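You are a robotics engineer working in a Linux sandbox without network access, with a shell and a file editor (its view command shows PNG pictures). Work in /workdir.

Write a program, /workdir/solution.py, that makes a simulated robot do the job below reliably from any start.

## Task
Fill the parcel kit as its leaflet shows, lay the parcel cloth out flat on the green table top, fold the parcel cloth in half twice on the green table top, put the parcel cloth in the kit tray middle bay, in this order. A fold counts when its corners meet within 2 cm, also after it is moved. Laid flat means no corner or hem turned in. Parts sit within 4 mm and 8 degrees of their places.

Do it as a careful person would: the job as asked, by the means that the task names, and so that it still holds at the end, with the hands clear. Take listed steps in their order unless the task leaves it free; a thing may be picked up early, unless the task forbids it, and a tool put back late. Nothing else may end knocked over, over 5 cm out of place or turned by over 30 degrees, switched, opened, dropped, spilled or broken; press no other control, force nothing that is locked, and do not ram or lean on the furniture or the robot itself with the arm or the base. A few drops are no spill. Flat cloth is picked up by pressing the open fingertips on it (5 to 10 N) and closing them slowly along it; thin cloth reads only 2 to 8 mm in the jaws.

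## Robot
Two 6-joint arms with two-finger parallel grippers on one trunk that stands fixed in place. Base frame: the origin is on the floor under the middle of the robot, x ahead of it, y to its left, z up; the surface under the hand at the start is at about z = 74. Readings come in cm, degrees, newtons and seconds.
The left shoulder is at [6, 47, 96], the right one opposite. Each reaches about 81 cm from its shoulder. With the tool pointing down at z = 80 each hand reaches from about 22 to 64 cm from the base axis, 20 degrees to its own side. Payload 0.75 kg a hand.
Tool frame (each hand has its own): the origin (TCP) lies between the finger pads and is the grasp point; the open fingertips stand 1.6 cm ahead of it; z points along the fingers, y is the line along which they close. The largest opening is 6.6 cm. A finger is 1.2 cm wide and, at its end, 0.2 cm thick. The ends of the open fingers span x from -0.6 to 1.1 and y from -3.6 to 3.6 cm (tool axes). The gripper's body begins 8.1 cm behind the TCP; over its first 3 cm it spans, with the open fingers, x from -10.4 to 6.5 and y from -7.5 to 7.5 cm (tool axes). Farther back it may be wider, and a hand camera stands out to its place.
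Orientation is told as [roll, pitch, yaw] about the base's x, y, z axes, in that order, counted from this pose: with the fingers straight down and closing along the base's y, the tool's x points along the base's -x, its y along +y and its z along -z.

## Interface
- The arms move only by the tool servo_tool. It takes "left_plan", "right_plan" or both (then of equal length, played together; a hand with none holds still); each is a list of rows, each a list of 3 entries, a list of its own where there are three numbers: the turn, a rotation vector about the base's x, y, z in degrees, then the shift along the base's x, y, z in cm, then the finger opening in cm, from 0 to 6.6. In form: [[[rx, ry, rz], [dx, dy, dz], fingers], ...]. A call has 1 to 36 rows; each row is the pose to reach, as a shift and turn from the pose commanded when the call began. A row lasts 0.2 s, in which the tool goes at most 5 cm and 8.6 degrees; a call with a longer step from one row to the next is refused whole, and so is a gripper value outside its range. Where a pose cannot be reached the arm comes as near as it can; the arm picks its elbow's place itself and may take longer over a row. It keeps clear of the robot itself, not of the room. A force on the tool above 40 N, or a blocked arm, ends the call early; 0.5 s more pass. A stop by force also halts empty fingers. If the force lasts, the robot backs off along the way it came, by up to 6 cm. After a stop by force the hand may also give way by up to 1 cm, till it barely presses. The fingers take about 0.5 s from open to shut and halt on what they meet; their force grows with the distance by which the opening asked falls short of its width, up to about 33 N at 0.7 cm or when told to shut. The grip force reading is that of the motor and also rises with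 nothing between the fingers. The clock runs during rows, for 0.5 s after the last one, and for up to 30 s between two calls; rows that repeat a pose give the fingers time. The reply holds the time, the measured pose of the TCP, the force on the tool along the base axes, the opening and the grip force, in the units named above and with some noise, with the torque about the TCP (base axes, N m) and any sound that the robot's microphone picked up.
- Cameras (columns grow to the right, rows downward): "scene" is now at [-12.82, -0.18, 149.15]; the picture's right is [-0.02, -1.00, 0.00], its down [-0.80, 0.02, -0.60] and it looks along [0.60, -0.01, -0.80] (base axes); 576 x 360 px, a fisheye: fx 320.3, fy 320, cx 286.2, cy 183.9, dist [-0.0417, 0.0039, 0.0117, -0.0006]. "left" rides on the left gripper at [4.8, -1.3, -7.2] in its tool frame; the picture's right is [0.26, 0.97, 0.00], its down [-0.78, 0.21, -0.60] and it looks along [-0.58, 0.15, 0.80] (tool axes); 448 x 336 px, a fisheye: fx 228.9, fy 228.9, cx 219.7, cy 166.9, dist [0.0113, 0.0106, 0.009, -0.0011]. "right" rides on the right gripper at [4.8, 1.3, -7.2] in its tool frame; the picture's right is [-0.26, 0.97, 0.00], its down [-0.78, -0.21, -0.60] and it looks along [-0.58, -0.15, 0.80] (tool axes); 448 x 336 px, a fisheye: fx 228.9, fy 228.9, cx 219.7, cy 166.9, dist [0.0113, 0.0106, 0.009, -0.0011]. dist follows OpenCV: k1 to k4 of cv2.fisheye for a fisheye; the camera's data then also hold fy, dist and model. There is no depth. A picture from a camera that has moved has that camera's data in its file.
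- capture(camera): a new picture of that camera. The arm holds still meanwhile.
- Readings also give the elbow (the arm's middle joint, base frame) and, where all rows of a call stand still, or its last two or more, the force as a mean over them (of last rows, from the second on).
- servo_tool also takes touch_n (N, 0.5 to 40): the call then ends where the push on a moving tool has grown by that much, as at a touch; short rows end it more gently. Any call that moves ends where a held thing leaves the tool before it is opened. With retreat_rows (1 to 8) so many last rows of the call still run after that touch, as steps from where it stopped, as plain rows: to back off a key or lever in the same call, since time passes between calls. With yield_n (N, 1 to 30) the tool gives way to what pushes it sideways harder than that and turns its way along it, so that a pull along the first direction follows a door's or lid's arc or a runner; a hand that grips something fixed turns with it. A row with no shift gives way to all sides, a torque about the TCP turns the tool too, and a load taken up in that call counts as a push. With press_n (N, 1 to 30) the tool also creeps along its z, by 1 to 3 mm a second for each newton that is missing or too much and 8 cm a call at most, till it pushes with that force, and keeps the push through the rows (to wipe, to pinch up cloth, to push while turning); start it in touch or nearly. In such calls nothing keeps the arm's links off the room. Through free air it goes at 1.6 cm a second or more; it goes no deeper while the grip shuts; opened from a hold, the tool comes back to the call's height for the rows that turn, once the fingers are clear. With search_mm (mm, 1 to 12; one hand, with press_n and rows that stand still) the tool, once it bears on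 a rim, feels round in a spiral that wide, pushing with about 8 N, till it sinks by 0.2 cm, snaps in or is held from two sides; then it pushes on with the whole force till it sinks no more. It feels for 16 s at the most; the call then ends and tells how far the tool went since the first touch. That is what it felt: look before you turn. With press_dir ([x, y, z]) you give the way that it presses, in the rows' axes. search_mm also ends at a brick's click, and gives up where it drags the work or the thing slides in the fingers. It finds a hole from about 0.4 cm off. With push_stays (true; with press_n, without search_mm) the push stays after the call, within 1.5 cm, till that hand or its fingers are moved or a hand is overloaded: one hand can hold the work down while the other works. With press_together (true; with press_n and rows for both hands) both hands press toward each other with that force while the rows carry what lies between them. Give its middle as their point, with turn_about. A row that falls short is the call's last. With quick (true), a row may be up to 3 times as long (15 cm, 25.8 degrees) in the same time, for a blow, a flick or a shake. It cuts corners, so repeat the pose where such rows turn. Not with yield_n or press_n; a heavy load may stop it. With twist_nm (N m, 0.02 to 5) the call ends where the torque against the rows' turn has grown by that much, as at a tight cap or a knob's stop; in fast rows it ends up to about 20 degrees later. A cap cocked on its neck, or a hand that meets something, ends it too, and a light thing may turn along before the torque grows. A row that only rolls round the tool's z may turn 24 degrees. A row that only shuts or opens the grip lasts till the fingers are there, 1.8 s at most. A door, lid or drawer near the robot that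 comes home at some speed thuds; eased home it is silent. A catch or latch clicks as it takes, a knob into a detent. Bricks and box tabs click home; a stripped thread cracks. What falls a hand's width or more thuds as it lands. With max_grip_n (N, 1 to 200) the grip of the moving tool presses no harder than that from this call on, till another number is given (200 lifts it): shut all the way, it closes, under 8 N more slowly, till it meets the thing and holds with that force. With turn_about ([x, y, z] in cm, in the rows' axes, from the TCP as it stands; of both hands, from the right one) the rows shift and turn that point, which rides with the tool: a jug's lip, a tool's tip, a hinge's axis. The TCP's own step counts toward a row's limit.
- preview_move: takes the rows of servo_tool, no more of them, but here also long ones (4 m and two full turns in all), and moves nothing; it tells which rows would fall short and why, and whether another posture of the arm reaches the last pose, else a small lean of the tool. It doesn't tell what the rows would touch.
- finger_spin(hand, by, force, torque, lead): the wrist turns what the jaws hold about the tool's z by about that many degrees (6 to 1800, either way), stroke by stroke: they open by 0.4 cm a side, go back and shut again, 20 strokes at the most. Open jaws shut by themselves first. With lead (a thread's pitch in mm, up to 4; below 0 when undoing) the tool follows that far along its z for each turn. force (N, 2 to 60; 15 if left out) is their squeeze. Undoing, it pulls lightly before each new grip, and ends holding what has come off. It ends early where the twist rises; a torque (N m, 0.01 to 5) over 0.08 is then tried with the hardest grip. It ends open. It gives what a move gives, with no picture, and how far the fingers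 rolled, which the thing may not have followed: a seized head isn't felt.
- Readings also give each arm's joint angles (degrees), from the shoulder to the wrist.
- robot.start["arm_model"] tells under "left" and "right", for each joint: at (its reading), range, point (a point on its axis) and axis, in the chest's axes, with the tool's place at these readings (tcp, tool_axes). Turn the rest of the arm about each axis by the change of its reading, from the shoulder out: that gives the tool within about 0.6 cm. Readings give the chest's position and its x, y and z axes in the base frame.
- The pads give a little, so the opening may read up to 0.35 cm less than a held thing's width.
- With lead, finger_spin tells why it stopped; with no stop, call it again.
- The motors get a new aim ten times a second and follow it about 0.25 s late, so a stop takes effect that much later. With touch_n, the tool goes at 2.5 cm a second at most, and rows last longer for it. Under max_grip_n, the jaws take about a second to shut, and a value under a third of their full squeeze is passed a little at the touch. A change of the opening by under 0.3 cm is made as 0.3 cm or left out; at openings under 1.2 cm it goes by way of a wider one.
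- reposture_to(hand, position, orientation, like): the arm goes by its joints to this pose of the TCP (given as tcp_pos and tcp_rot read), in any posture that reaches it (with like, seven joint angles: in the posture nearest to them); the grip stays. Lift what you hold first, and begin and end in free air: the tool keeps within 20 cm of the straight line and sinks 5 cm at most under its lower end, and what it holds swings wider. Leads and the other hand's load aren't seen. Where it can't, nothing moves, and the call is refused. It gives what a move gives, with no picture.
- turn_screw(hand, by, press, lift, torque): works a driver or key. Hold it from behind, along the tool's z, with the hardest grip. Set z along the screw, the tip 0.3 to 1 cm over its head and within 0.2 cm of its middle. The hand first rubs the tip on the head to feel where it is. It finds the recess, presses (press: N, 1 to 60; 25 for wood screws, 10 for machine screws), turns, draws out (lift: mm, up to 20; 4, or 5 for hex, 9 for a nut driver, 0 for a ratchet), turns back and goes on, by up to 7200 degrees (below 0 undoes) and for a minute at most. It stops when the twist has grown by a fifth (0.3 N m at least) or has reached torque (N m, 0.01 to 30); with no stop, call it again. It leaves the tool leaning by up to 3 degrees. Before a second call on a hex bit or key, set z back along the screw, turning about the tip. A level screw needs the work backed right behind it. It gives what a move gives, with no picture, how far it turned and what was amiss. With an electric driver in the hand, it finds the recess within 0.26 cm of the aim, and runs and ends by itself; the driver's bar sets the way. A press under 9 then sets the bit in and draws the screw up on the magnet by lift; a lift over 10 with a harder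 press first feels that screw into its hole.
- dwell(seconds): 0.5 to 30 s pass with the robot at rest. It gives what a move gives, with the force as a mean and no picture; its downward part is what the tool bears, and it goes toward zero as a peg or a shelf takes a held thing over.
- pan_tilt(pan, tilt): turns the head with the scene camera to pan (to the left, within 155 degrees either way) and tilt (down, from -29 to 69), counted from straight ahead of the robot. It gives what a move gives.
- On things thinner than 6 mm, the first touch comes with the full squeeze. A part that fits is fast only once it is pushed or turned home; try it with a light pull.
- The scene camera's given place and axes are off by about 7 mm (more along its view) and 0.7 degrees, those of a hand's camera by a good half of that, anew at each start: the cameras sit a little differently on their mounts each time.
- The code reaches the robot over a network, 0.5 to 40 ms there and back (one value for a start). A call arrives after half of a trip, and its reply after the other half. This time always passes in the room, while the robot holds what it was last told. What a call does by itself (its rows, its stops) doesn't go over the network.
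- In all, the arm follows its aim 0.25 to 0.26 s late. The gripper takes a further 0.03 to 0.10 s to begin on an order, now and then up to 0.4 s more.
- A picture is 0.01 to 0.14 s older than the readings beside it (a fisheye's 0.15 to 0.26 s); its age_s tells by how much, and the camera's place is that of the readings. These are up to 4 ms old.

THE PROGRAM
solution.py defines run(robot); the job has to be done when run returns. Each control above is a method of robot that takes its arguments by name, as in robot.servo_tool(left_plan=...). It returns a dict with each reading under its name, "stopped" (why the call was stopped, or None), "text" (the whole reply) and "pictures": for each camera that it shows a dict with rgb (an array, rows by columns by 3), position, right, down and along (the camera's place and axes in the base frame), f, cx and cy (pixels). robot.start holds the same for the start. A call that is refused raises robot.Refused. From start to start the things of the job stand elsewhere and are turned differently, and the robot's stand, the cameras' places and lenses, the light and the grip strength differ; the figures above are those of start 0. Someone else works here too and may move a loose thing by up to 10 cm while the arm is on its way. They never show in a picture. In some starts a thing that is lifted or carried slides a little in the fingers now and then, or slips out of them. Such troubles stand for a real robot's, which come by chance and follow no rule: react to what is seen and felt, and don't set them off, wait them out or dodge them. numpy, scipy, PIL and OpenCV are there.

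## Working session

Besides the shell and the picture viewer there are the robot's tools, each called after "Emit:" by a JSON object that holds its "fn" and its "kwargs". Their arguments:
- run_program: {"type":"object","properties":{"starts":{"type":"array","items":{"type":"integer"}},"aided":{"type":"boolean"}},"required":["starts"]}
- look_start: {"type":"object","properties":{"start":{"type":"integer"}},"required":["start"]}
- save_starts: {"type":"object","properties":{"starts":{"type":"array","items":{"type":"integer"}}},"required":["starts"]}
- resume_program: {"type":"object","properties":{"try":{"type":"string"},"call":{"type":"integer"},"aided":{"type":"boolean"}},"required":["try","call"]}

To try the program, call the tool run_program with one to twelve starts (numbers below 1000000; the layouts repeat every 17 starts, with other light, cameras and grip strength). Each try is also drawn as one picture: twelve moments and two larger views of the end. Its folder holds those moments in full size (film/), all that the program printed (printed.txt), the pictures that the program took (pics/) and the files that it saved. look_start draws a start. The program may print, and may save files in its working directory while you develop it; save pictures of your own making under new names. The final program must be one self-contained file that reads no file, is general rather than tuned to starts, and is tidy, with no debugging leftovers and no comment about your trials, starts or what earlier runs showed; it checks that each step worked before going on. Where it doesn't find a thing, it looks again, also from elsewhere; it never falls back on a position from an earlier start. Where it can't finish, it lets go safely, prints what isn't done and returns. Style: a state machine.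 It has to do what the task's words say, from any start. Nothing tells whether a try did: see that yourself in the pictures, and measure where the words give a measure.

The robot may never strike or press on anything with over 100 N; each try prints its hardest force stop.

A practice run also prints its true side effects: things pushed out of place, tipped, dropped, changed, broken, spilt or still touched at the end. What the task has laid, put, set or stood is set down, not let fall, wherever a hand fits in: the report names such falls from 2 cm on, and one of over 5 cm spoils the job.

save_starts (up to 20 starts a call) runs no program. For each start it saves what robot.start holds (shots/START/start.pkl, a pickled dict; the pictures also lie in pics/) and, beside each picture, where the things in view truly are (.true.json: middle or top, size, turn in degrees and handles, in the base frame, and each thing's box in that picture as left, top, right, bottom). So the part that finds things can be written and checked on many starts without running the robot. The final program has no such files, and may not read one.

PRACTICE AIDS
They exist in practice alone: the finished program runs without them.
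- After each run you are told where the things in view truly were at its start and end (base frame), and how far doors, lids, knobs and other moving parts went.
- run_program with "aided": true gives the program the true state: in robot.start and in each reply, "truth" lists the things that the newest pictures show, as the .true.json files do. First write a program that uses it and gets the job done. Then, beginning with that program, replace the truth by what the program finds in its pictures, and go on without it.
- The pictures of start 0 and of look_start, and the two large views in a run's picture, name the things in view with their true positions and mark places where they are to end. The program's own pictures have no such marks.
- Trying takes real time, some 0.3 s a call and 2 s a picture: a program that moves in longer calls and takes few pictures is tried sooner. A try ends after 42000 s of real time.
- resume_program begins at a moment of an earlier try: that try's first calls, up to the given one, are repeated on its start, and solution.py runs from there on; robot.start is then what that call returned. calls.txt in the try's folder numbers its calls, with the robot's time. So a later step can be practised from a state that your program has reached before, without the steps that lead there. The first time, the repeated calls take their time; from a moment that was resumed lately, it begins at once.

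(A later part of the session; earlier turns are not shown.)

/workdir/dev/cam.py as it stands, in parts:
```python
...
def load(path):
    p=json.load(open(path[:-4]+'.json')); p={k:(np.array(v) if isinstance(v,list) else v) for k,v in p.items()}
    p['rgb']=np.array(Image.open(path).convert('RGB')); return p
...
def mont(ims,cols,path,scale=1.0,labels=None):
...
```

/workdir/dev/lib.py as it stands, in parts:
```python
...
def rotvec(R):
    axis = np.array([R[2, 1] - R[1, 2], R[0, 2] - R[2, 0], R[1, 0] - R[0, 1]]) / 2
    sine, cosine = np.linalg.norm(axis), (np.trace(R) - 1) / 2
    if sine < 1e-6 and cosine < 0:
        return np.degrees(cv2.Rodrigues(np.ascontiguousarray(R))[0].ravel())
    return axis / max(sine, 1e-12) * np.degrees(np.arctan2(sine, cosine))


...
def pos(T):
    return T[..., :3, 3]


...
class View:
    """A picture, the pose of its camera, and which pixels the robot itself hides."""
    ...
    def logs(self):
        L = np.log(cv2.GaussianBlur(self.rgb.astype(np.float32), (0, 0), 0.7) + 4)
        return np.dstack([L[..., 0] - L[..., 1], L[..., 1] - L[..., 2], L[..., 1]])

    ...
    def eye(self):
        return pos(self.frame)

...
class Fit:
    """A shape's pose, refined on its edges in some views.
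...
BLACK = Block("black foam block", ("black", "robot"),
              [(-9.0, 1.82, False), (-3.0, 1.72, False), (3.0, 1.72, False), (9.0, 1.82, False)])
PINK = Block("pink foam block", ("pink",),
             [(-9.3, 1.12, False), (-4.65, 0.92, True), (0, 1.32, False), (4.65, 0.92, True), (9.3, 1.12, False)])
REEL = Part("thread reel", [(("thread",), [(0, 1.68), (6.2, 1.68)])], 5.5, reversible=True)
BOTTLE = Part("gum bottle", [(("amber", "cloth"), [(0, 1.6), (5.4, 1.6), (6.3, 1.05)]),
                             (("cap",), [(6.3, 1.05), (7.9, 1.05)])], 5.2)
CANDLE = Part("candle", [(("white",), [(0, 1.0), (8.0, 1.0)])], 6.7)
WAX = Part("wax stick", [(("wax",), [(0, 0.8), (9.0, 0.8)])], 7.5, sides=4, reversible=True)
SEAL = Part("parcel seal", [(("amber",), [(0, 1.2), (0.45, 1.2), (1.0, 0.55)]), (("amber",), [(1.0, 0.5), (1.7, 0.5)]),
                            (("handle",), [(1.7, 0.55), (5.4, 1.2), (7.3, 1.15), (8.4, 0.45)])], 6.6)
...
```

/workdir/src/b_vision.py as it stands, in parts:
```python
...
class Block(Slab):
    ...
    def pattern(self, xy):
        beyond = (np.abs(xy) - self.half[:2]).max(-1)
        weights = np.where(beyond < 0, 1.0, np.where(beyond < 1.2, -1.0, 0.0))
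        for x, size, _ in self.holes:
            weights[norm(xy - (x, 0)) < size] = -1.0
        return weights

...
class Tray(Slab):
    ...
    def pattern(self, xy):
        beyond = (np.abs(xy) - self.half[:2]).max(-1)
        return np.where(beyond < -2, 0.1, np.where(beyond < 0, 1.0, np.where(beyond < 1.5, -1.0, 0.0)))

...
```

```bash
cd /workdir/runs/007_start0 && grep -v "slab\|learn\|STATE\|settle" log.txt | sed 's/|z [-0-9. ]*)/)/g; s/true \[[^]]*\] yaw.*tilt/ tilt/; s/np.float64//g' | cut -c1-210 | sed -n '1,4p;14,200p'; grep learn log.txt | tail -5 | cut -c1-170; grep settle log.txt | head -12| tr '\n' ' '
```

```text
[27 48] calibration [[ 0.18  0.2  -0.07 -1.82  2.07  1.78 -0.36  0.09  0.02  0.21 -0.15 -0.2 ]
 [ 1.78 -0.25  0.5  -3.84 -1.14 -5.55  0.5   0.25  0.1   0.16  0.45 -0.32]] [ 0.32 -0.88 -1.62 -0.57 -0.16 -0.1 ] [1.  0.7 1.5 2.7 2.3 2.  1.7 3.4 1.6 3.6 3.4 2.3 3.7 2.5 2.4 3.1 1.9 1.8 0.9 1.3 4.3 5.8 1.7 2.4
[27 48] marks P(33.93 -32.96 77.00|x 0.5) P(31.21 47.27 78.00|x -64.4) P(36.82 27.94 78.00|x 12.1)
[27 48] survey [('thread reel', 0.88, [31.1, 17.7]), ('thread reel', 0.88, [43.2, 43.3]), ('thread reel', 0.35, [31.1, 20.4]), ('thread reel', 0.32, [31.1, 15.0]), ('gum bottle', 0.67, [49.1, -12.9]), ('gum bot
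[27 48] plan black foam block P(31.21 47.27 78.00|x -64.4) [(6.8, 'left')]
[29 59] spot black foam block P(31.23 47.30 78.00|x -64.4) [0.02 0.03 0.  ] mine-true [-0.67  0.3   0.  ]  tilt 0 grasp P(34.67 40.05 77.95|x 115.6)
[31 65] grip black foam block 3.99 5.20 [ 0.6 -0.6  3.2]
[33 66] inspect black foam block [(12, 0.13), (15, 0.17), (15, 0.17), (16, 0.17), (10, 0.12), (16, 0.17)] shift [-0.06 -0.31  0.47] turn [-0.44 -6.28 -1.13] foot [-0.45 -0.42  1.22] mine-true [-0.61  0.22  0.1 
[35 74] inspect black foam block [(4, 0.05), (8, 0.09), (5, 0.06), (3, 0.04), (3, 0.04), (2, 0.02)] shift [-0.03  0.07  0.52] turn [-0.34  0.42  0.62] foot [-0.    0.17  0.46] mine-true [-0.44  0.21 -0.17]  til
[37 79] pass 34 0.19 P(28.96 -5.08 93.13|x 157.4) P(29.30 -4.85 92.95|x 157.6)
[39 84] grip black foam block 3.33 5.20 [ 0.1 -0.4  1.2]
[45 99] inspect black foam block [(6, 0.05), (9, 0.08), (5, 0.04), (8, 0.08), (1, 0.01), (21, 0.17)] shift [-0.92  0.36  0.89] turn [-0.91  1.37 -1.25] foot [-0.93  0.35  0.89] mine-true [-0.41 -0.01 -0.18]  ti
[45 99] host 82 0.88 [ 0.11  0.01 -0.01] [0.04 0.05 0.28] mine-true [-0.07  0.04  0.  ]  tilt 0
[48 103] lower [ 0.04  0.04 -0.  ] [-5.2 -3.5  2.7] 3.40
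[49 104] lower [-0.02  0.02  0.05] [-0.1 -0.1  2.9] 3.40
[51 107] seated black foam block mine-true [-0.43  0.12 -1.3 ]  tilt 6
[51 107] plan pink foam block P(36.82 27.94 78.00|x 12.1) [(6.9, 'left')]
[54 118] spot pink foam block P(36.81 27.91 78.00|x 12.0) [-0.   -0.03  0.  ] mine-true [-0.59  0.31  0.  ]  tilt 0 grasp P(36.82 27.94 77.95|x -167.9)
[56 124] grip pink foam block 3.96 5.20 [-0.9  0.   2.2]
[58 126] inspect pink foam block [(13, 0.1), (13, 0.1), (11, 0.08), (12, 0.09), (15, 0.12), (15, 0.1)] shift [-0.    0.27  0.2 ] turn [ 0.03 -0.87 -0.19] foot [-0.    0.27  0.2 ] mine-true [-0.57  0.27 -0.  ]  
[60 130] inspect pink foam block [(11, 0.08), (6, 0.04), (14, 0.11), (12, 0.09), (15, 0.12), (11, 0.08)] shift [-0.03 -0.3   0.16] turn [ 0.24 -0.6  -0.14] foot [-0.03 -0.3   0.15] mine-true [-0.47  0.24 -0.07]
[63 139] pass 28 0.28 P(28.93 5.04 93.13|x 22.4) P(28.73 5.25 93.34|x 22.6)
[65 145] grip pink foam block 3.33 5.20 [ 0.  -0.7  2.1]
[71 164] inspect pink foam block [(11, 0.13), (18, 0.2), (10, 0.12), (6, 0.07), (9, 0.1), (17, 0.17)] shift [-0.21  0.53  0.66] turn [-1.8   2.97  0.17] foot [0.01 0.68 0.33] mine-true [ 0.26  0.05 -0.38]  tilt
[71 164] host 0 0.00 [0. 0. 0.] [0. 0. 0.] mine-true [0.03 0.05 0.  ]  tilt 0
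[73 167] lower [-0.15 -0.02 -0.02] [-4.   0.5  2.9] 3.40
[74 168] lower [-0.07 -0.03  0.01] [-7.8  0.1  2.9] 3.40
[76 171] seated pink foam block mine-true [ 0.3  -0.02  0.  ]  tilt 0
[76 171] plan thread reel P(31.18 17.57 74.00|x -0.0) [(5.2, 'left'), (5.4, 'left'), (5.4, 'left'), (6.1, 'left'), (6.1, 'left')]
[79 180] track thread reel 0.72 [(0.79, [30.8, 18.2], (1.0))]
[79 180] spot thread reel P(31.26 17.58 74.00|x 0.0) [ 0.08  0.01 -0.  ] mine-true [-0.44  0.28 -0.  ]  tilt 0 grasp P(31.26 17.49 79.84|x 135.0)
[81 184] grip thread reel 3.27 3.36 [-4.9  3.4  1.7]
[83 186] inspect thread reel [(36, 0.62), (24, 0.38)] shift [ 0.08 -0.    0.2 ] turn [-0.13 -0.11  0.  ] foot [0.07 0.01 0.21] mine-true [-0.46  0.27 -0.13]  tilt 0
[85 191] inspect thread reel [(31, 0.53), (23, 0.39)] shift [-0.07  0.    0.05] turn [ 0.28  1.03 -0.  ] foot [ 0.04 -0.03  0.02] mine-true [-0.32  0.29 -0.37]  tilt 0
[87 194] set down P(37.50 -3.00 74.00|x -15.0) [-0.02  0.01 -0.05] [-0.4 -0.3  1.5]
[89 197] plan thread reel P(37.50 -3.00 74.00|x -15.0) [(0.1, 'right'), (0.5, 'right'), (0.8, 'right'), (1.4, 'right'), (1.9, 'right')]
[92 210] track thread reel 0.72 [(0.78, [37.3, -3.4], (1.0))]
[92 210] spot thread reel P(37.46 -3.13 74.00|x -0.0) [-0.04 -0.13  0.  ] mine-true [-0.34  0.27  0.  ]  tilt 0 grasp P(37.50 -2.80 79.80|x -90.0)
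[94 214] grip thread reel 3.30 3.36 [-4.6 -7.3  2.6]
[96 216] inspect thread reel [(30, 0.52), (15, 0.27)] shift [-0.02  0.03 -0.11] turn [-0.53  0.97  0.  ] foot [ 0.08  0.08 -0.11] mine-true [-0.35  0.23  0.1 ]  tilt 1
[98 220] inspect thread reel [(28, 0.55), (8, 0.15)] shift [ 0.02  0.02 -0.04] turn [ 0.02  0.48 -0.  ] foot [ 0.07  0.02 -0.04] mine-true [-0.2   0.29 -0.  ]  tilt 1
[98 220] host 39 0.29 [-0.44  0.24  0.17] [ 0.06  0.14 -0.42] mine-true [-0.43  0.12 -1.3 ]  tilt 6
[100 223] lower [-0.07 -0.04 -0.03] [1.7 0.3 2.2] 3.30
[101 225] lower [0.25 0.21 0.9 ] [-1.3 -0.8 13.8] 3.30
[103 227] inspect thread reel [(34, 0.65), (7, 0.13)] shift [-0.02 -0.02  0.02] turn [0.09 0.64 0.  ] foot [ 0.04 -0.03  0.01] mine-true [-0.17  0.25 -0.03]  tilt 2
[103 227] host 40 0.30 [-0.31  0.34  0.19] [ 0.06  0.2  -0.78] mine-true [-0.53  0.02 -1.3 ]  tilt 6
[108 232] lower [-0.03 -0.01 -0.  ] [0.9 1.3 2.8] 3.30
[109 234] lower [-0.11  0.13 -0.04] [0.1 0.8 3.4] 3.30
[111 237] seated thread reel mine-true [-0.03  0.14  0.  ]  tilt 0
[111 237] plan thread reel P(43.68 43.29 74.01|x -0.0) [(5.5, 'left'), (5.8, 'left'), (5.9, 'left'), (6.3, 'left'), (6.3, 'left')]
[114 246] track thread reel 0.65 [(0.75, [42.9, 43.3], (1.0))]
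[114 246] spot thread reel P(43.64 43.27 74.00|x -0.0) [-0.04 -0.02 -0.01] mine-true [-0.66  0.37 -0.  ]  tilt 0 grasp P(43.79 43.26 79.85|x 165.0)
[116 250] grip thread reel 3.30 3.36 [-4.9 -0.1  2.5]
[118 252] inspect thread reel [(26, 0.45), (25, 0.37)] shift [-0.03 -0.01  0.22] turn [ 0.29 -0.18 -0.  ] foot [-0.05 -0.04  0.22] mine-true [-0.56  0.41 -0.13]  tilt 0
[120 259] inspect thread reel [(37, 0.62)] shift [-0.07  0.01 -0.02] turn [0.22 1.87 0.  ] foot [ 0.12 -0.01 -0.08] mine-true [-0.33  0.31 -0.36]  tilt 0
[122 262] set down P(28.50 -10.50 74.00|x -60.0) [ 0.01  0.26 -0.32] [-3.8  8.3  2.1]
[124 265] plan thread reel P(28.50 -10.50 74.00|x -60.0) [(0.1, 'right'), (0.3, 'right'), (0.8, 'right'), (1.0, 'right'), (2.1, 'right')]
[127 277] track thread reel 0.00 [(0.77, [25.4, -8.8], (1.0)), (0.54, [24.8, -10.1], (0.0))]
[127 277] spot thread reel P(24.99 -8.11 74.00|x 0.0) [-3.51  2.39  0.  ] mine-true [ 2.49 -1.61  0.  ]  tilt 0 grasp P(28.55 -10.31 79.80|x -105.0)
[127 277] plan thread reel P(24.99 -8.11 74.00|x 0.0) [(0.1, 'right'), (0.3, 'right'), (0.9, 'right'), (1.1, 'right'), (2.0, 'right')]
[129 279] track thread reel 0.00 [(0.76, [20.8, -6.4], (1.0)), (0.61, [20.8, -7.4], (0.0))]
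[129 279] spot thread reel P(20.80 -5.53 74.00|x -0.0) [-4.19  2.58  0.  ] mine-true [-0.4   0.17  0.  ]  tilt 0 grasp P(24.99 -7.91 79.80|x -90.0)
[129 279] plan thread reel P(20.80 -5.53 74.00|x -0.0) [(2.1, 'right'), (3.7, 'right'), (3.7, 'right'), (3.8, 'right'), (4.4, 'right')]
[131 284] track thread reel 0.49 [(0.69, [21.0, -5.9], (1.0))]
[131 284] spot thread reel P(20.80 -5.69 74.00|x 0.0) [ 0.   -0.17 -0.  ] mine-true [-0.4   0.01  0.  ]  tilt 0 grasp P(20.60 -5.53 79.80|x -0.0)
[133 288] grip thread reel 3.30 3.36 [-1.3 -3.9  2.8]
[135 290] inspect thread reel [(30, 0.53), (8, 0.12)] shift [-0.11  0.04 -0.23] turn [0.4  1.04 0.  ] foot [-0.   -0.   -0.23] mine-true [-0.38 -0.05  0.24]  tilt 0
[137 292] inspect thread reel [(29, 0.59), (25, 0.49)] shift [ 0.02  0.04 -0.03] turn [ 0.18  0.12 -0.  ] foot [ 0.03  0.02 -0.03] mine-true [-0.23 -0.05  0.15]  tilt 1
[137 292] host 38 0.53 [-0.03  0.04  0.07] [ 0.09  0.08 -0.55] mine-true [-0.13  0.02  0.  ]  tilt 0
[142 298] lower [ 0.   -0.01 -0.07] [-0.7  1.4  2.6] 3.30
[143 300] lower [-0.   -0.04 -0.06] [ 1.9 -0.3  2.7] 3.30
[145 303] seated thread reel mine-true [-0.16  0.02  0.  ]  tilt 0
[145 303] plan gum bottle P(25.04 0.50 74.01|x 0.0) [(0.0, 'right'), (0.5, 'right'), (0.7, 'right'), (1.5, 'right'), (1.8, 'right')]
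[147 306] track gum bottle 0.52 [(0.68, [25.4, 0.3], (1.0))]
[147 306] spot gum bottle P(24.93 0.27 74.00|x -0.0) [-0.11 -0.23 -0.  ] mine-true [-0.47 -0.03  0.05]  tilt 0 grasp P(24.84 0.50 79.51|x 0.0)
[149 310] grip gum bottle 3.04 3.20 [-2.1 -4.8  2.8]
[151 312] inspect gum bottle [(31, 0.42), (28, 0.36)] shift [-0.09  0.08 -0.28] turn [0.74 0.51 0.  ] foot [-0.04  0.01 -0.28] mine-true [-0.47 -0.05  0.29]  tilt 0
[153 314] inspect gum bottle [(35, 0.55), (21, 0.35)] shift [ 0.03  0.01 -0.03] turn [ 0.57 -0.08 -0.  ] foot [ 0.02 -0.04 -0.03] mine-true [-0.25  0.05  0.13]  tilt 0
[153 314] host 39 0.66 [ 0.07 -0.17  0.04] [0.08 0.04 0.69] mine-true [-0.16  0.06  0.  ]  tilt 0
[157 320] lower [-0.01  0.03 -0.06] [1.2 0.8 2.3] 3.04
[158 321] lower [-0.1  -0.04 -0.09] [-0.7 -0.7  1.6] 3.04
[160 324] seated gum bottle mine-true [-0.09  0.04  0.05]  tilt 0
[160 324] plan gum bottle P(48.87 -12.80 74.00|x 0.0) [(0.0, 'right'), (0.3, 'right'), (0.7, 'right'), (2.3, 'right'), (2.4, 'right')]
[162 326] track gum bottle 0.56 [(0.73, [49.1, -13.4], (1.0))]
[162 326] spot gum bottle P(48.70 -12.88 74.00|x -0.0) [-0.17 -0.08 -0.  ] mine-true [-0.3   0.22  0.05]  tilt 0 grasp P(48.70 -12.70 79.50|x -30.0)
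[164 331] grip gum bottle 3.04 3.20 [3.1 2.7 4.4]
[166 333] inspect gum bottle [(38, 0.52), (19, 0.27)] shift [-0.07  0.08 -0.13] turn [ 0.52 -0.08 -0.  ] foot [-0.08  0.03 -0.13] mine-true [-0.37  0.23  0.14]  tilt 1
[168 338] inspect gum bottle [(39, 0.63), (34, 0.56)] shift [ 0.   -0.   -0.02] turn [-0.18  0.13 -0.  ] foot [ 0.02  0.01 -0.02] mine-true [-0.16 -0.02  0.13]  tilt 0
[168 338] host 35 0.69 [0.06 0.02 0.14] [ 0.1  -0.01 -0.51] mine-true [-0.09 -0.01  0.  ]  tilt 0
[174 344] lower [ 0.05  0.07 -0.01] [0.9 0.4 3.4] 3.04
[175 346] lower [-0.03  0.09 -0.01] [1.2 1.5 2.7] 3.04
[177 349] seated gum bottle mine-true [-0.13 -0.01  0.05]  tilt 0
[177 349] plan candle P(41.86 -8.51 74.01|x 0.0) [(0.0, 'right'), (0.3, 'right'), (0.6, 'right'), (1.2, 'right'), (1.3, 'right')]
[179 351] track candle 0.40 [(0.6, [40.9, -8.1], (1.0))]
[179 351] spot candle P(41.70 -8.57 74.00|x -0.0) [-0.16 -0.06 -0.01] mine-true [-0.4   0.13 -0.2 ]  tilt 0 grasp P(41.67 -8.45 81.01|x -15.0)
[181 356] grip candle 1.91 2.00 [-2.5 -1.5  3.4]
[183 358] inspect candle [(38, 0.69)] shift [ 0.11  0.04 -0.24] turn [ 0.19 -0.27 -0.  ] foot [ 0.08  0.02 -0.24] mine-true [-0.3   0.12  0.03]  tilt 0
[185 363] inspect candle [(36, 0.65)] shift [-0.01 -0.01  0.1 ] turn [-0.04 -0.01  0.  ] foot [-0.01 -0.    0.1 ] mine-true [ 0.1   0.12 -0.33]  tilt 0
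[185 363] host 110 0.83 [-0.2   0.09 -0.06] [-0.03  0.49 -0.55] mine-true [ 0.3  -0.12  0.  ]  tilt 0
[191 370] lower [0.1  0.01 0.03] [1.3 0.3 4.1] 1.91
[192 372] lower [0.05 0.03 0.  ] [1.3 0.  1.8] 1.91
[194 375] seated candle mine-true [ 0.   0.1 -0.2]  tilt 0
[194 375] plan candle P(20.33 21.12 74.00|x -0.0) [(6.1, 'left'), (6.3, 'left'), (6.8, 'left'), (6.8, 'left'), (8.1, 'left')]
[198 390] track candle 0.23 [(0.22, [20.1, 20.3], (1.0))]
[198 390] RETRY the candle is not where it was
[189 368] learn right [ 0.04  0.06 -0.09 -0.14  0.21  0.22] band [0.22 0.72 0.37 0.05 0.03 0.24] sag [0.   0.17 0.14 0.54 0.46 0.  ] F [-1.   0.3  2.1]
[190 369] learn right [-0.06 -0.14 -0.07  0.14  0.06 -0.02] band [0.22 0.72 0.37 0.07 0.02 0.25] sag [0.   0.17 0.14 0.53 0.46 0.  ] F [ 6.5  0.6 -2.8]
[194 375] learn right [-0.06 -0.28 -0.01 -0.25 -0.05  0.24] band [0.22 0.72 0.37 0.06 0.03 0.25] sag [0.   0.17 0.14 0.53 0.46 0.  ] F [ 0.7  0.2 -3.9]
[195 382] learn right [-0.1  -0.21 -0.22  0.05 -0.12 -0.48] band [0.22 0.68 0.37 0.05 0.04 0.25] sag [0.   0.17 0.14 0.54 0.46 0.  ] F [ 4.8 -1.9  1.9]
[197 390] learn left [-0.06  0.49  0.07 -0.18 -0.03  0.12] band [0.29 0.68 0.46 0.11 0.13 0.15] sag [0.   0.17 0.13 0.84 0.5  0.02] F [-0.2  1.1  2.2]
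[46 101] settle [-0.05  0.02 -0.01] [47 102] settle [-0.   -0.03 -0.02] [72 165] settle [0.03 0.   0.06] [99 222] settle [-0.01  0.01 -0.  ] [105 229] settle [-0.02 -0.09 -0.  ] [106 230] settle [-0.07 -0.02 -0.01] [107 231] settle [ 0.01 -0.02 -0.01] [138 294] settle [-0.09 -0.04 -0.16] [139 295] settle [ 0.1  -0.05  0.07] [140 296] settle [-0.05 -0.08 -0.16] [141 297] settle [ 0.02 -0.   -0.01] [154 316] settle [ 0.07 -0.06 -0.09] 
```

```bash
cd /workdir && cat > dev/m.py <<'E'
# usage: m.py run cols scale pattern...   montage of dbg pictures
import sys,glob; sys.path.insert(0,'/workdir/dev')
from cam import *
run,cols,scale=sys.argv[1],int(sys.argv[2]),float(sys.argv[3])
fs=[f for p in sys.argv[4:] for f in sorted(glob.glob(f'/workdir/runs/{run}/{p}' if '/' in p else f'/workdir/runs/{run}/dbg/*{p}*'))]
mont([np.array(Image.open(f).convert('RGB')) for f in fs],cols,'/workdir/pics/a.png',scale,[f.split('/')[-3][-8:]+' '+f.split('/')[-1] for f in fs]);print(len(fs))
E
python3 dev/m.py 007_start0 3 0.6 0033_i 0037_p 0045_i 0071_i 0071_h 0098_i 0137_h 0153_i 0198_l
```

```text
9
```

View /workdir/pics/a.png

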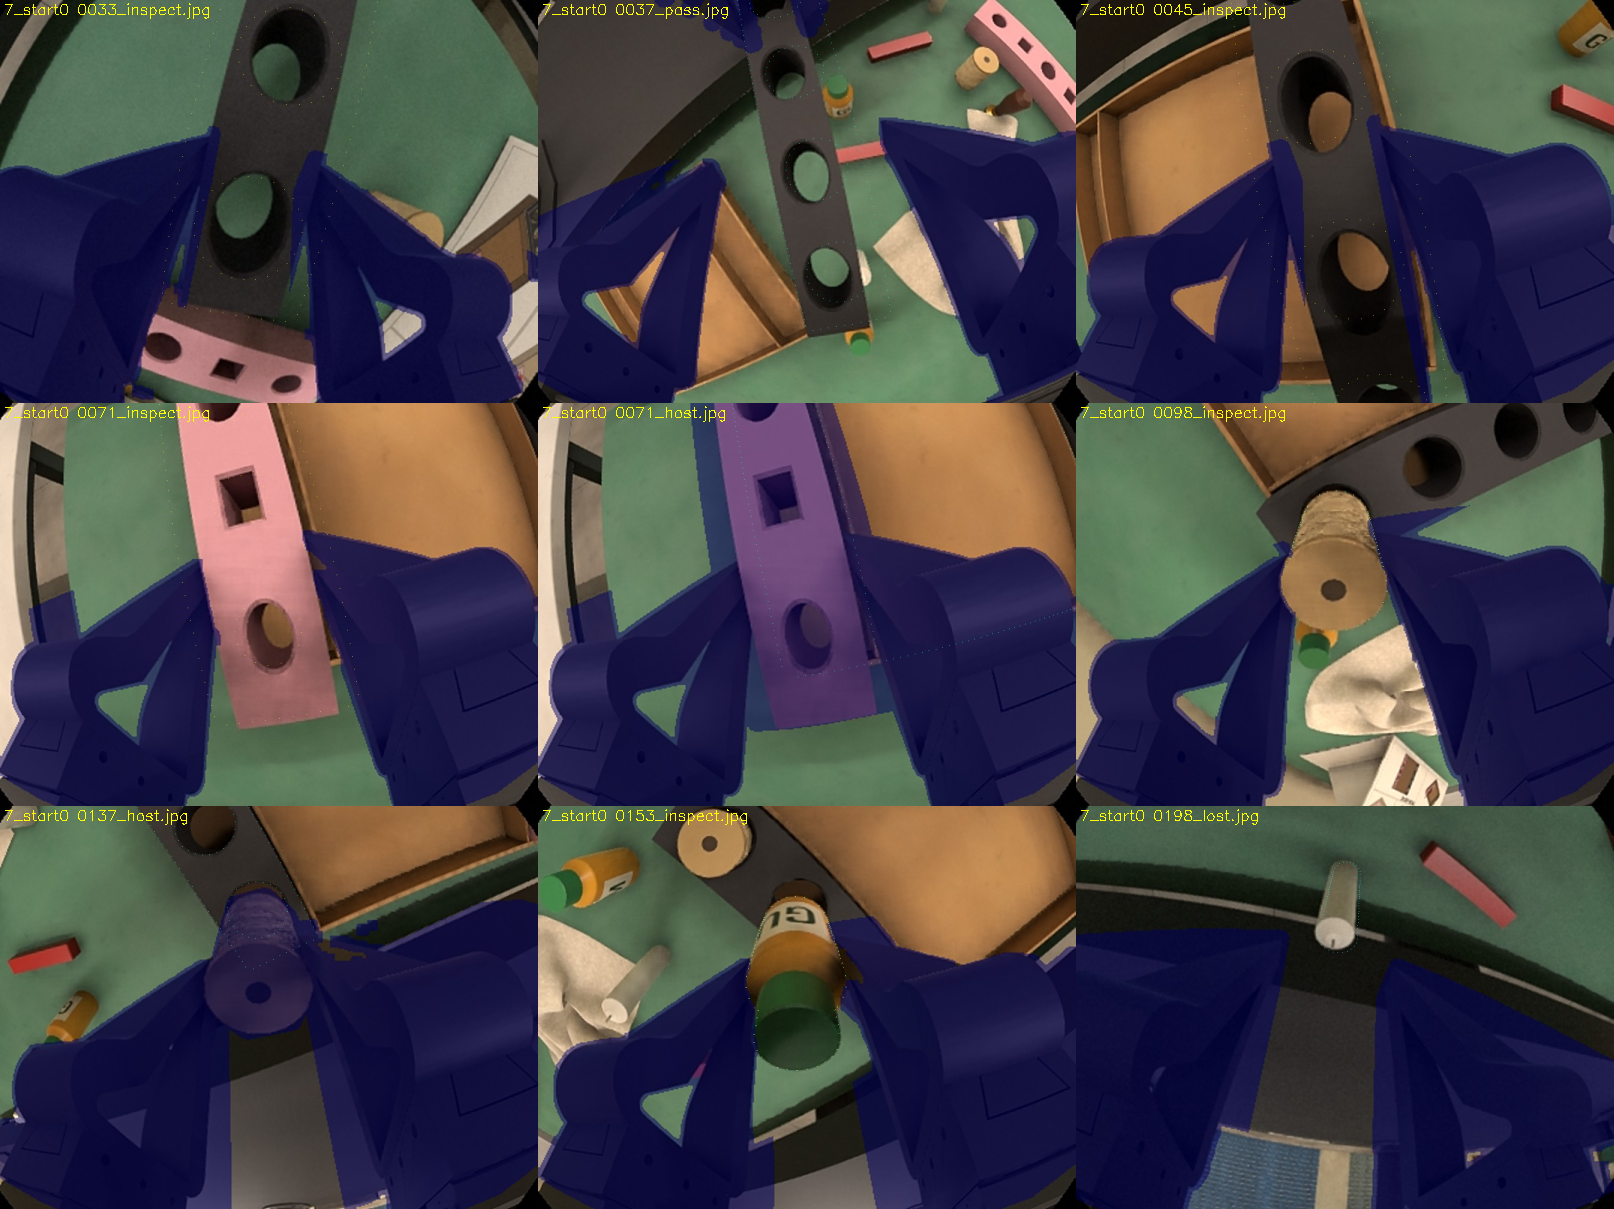

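```bash
cd /workdir && cat > dev/t9.py <<'E'
import sys,pickle,copy; sys.path.insert(0,'/workdir/dev')
from lib import *
from cam import *
def getview(f):
    rgb,lens,frame,hidden,ref,tcp,T,name,w=pickle.load(open(f,'rb'))
    v=View(dict(zip(("f","fy","cx","cy","dist"),lens),rgb=rgb),frame,ref);v.reference=ref;v.hidden=hidden
    return v,tcp,T,{s.name:s for s in (BLACK,PINK,REEL,BOTTLE,CANDLE,WAX,SEAL)}[name],w
if __name__=='__main__':
  for n in (33,35,45,58,60,71):
    v,tcp,T,sh,w=getview('/workdir/runs/007_start0/keep/inspect%04d.pkl'%n);R=[]
    for sy in np.arange(.56,.9,.02):
      for sx in (1,1.02,1.04):
        s=copy.copy(sh);s.lines=sh.lines*np.tile([sx,sy,1],3)
        f=Fit([v],s,T,(2,3,1.5,.4,.2,.3),(12,8,5,3,2),tcp);R.append((f.count,round(f.quality,2),round(sy*5.2,2),sx,(pos(f.T)-pos(T))@tcp[:3,:3],rotvec(T[:3,:3].T@f.T[:3,:3])))
    R.sort(key=lambda r:-r[0]);print(n,w);[print('   ',*r) for r in R[:3]]
  import glob
  p=load(sorted(glob.glob('/workdir/runs/007_start0/pics/*left.png'))[-1]);v=View(p,np.eye(4));c=v.logs()-v.reference
  print(v.reference)
  for u in ((220,55),(219,65),(213,75),(222,75),(217,85),(216,106),(255,70)): print(u,c[u[1],u[0]])
E
python3 dev/t9.py
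```

```text
33 3.66
    45 0.45 3.74 1 [-0.01 -0.01  0.28] [ 0.86 -0.95 -0.16]
    41 0.42 3.64 1 [ 0.12 -0.08 -0.07] [1.34 0.95 0.35]
    41 0.42 3.95 1.04 [0.03 0.06 0.81] [-0.31 -1.53 -0.34]
35 3.66
    34 0.34 3.95 1.04 [0.05 0.04 0.72] [-1.37 -0.37  0.12]
    33 0.34 3.85 1 [-0.02 -0.01  0.4 ] [-0.02  0.6   0.36]
    33 0.34 3.85 1.02 [0.01 0.01 0.33] [-3.22  0.29  0.23]
45 3.4
    34 0.31 3.54 1 [-0.29  0.05 -0.19] [ 1.51 -2.05  0.53]
    31 0.28 3.74 1.02 [-0.5  -0.07  0.2 ] [-1.34 -3.79 -0.4 ]
    30 0.25 3.74 1 [-0.05  0.    0.32] [ 0.89 -0.02  0.98]
58 3.66
    46 0.32 3.85 1.04 [-0.23  0.01  0.4 ] [ 1.51 -0.43  0.16]
    39 0.27 3.74 1.02 [-0.12 -0.    0.27] [ 1.31 -0.53  0.22]
    38 0.27 3.85 1.02 [-0.14  0.01  0.26] [-0.48  0.    0.17]
60 3.66
    47 0.33 3.85 1.04 [-0.24  0.03  0.4 ] [ 0.99 -0.41  0.04]
    42 0.29 3.85 1.02 [-0.14  0.03  0.29] [-1.29 -0.35  0.03]
    41 0.29 3.74 1 [-0.02 -0.01  0.15] [-0.07 -0.75  0.07]
71 3.4
    43 0.42 3.64 1.02 [0.2  0.05 0.  ] [ 0.64 -1.41 -0.26]
    42 0.41 3.64 1 [ 0.18  0.1  -0.23] [-0.15 -2.63 -0.79]
    41 0.41 3.64 1.04 [0.23 0.02 0.25] [2.02 0.58 0.03]
[-0.27  0.23  4.56]
(220, 55) [ 0.32  0.03 -0.01]
(219, 65) [0.32 0.04 0.09]
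(213, 75) [0.33 0.04 0.09]
(222, 75) [0.34 0.03 0.1 ]
(217, 85) [0.33 0.05 0.09]
(216, 106) [ 0.35 -0.11  0.62]
(255, 70) [ 0.01 -0.01 -0.07]
```

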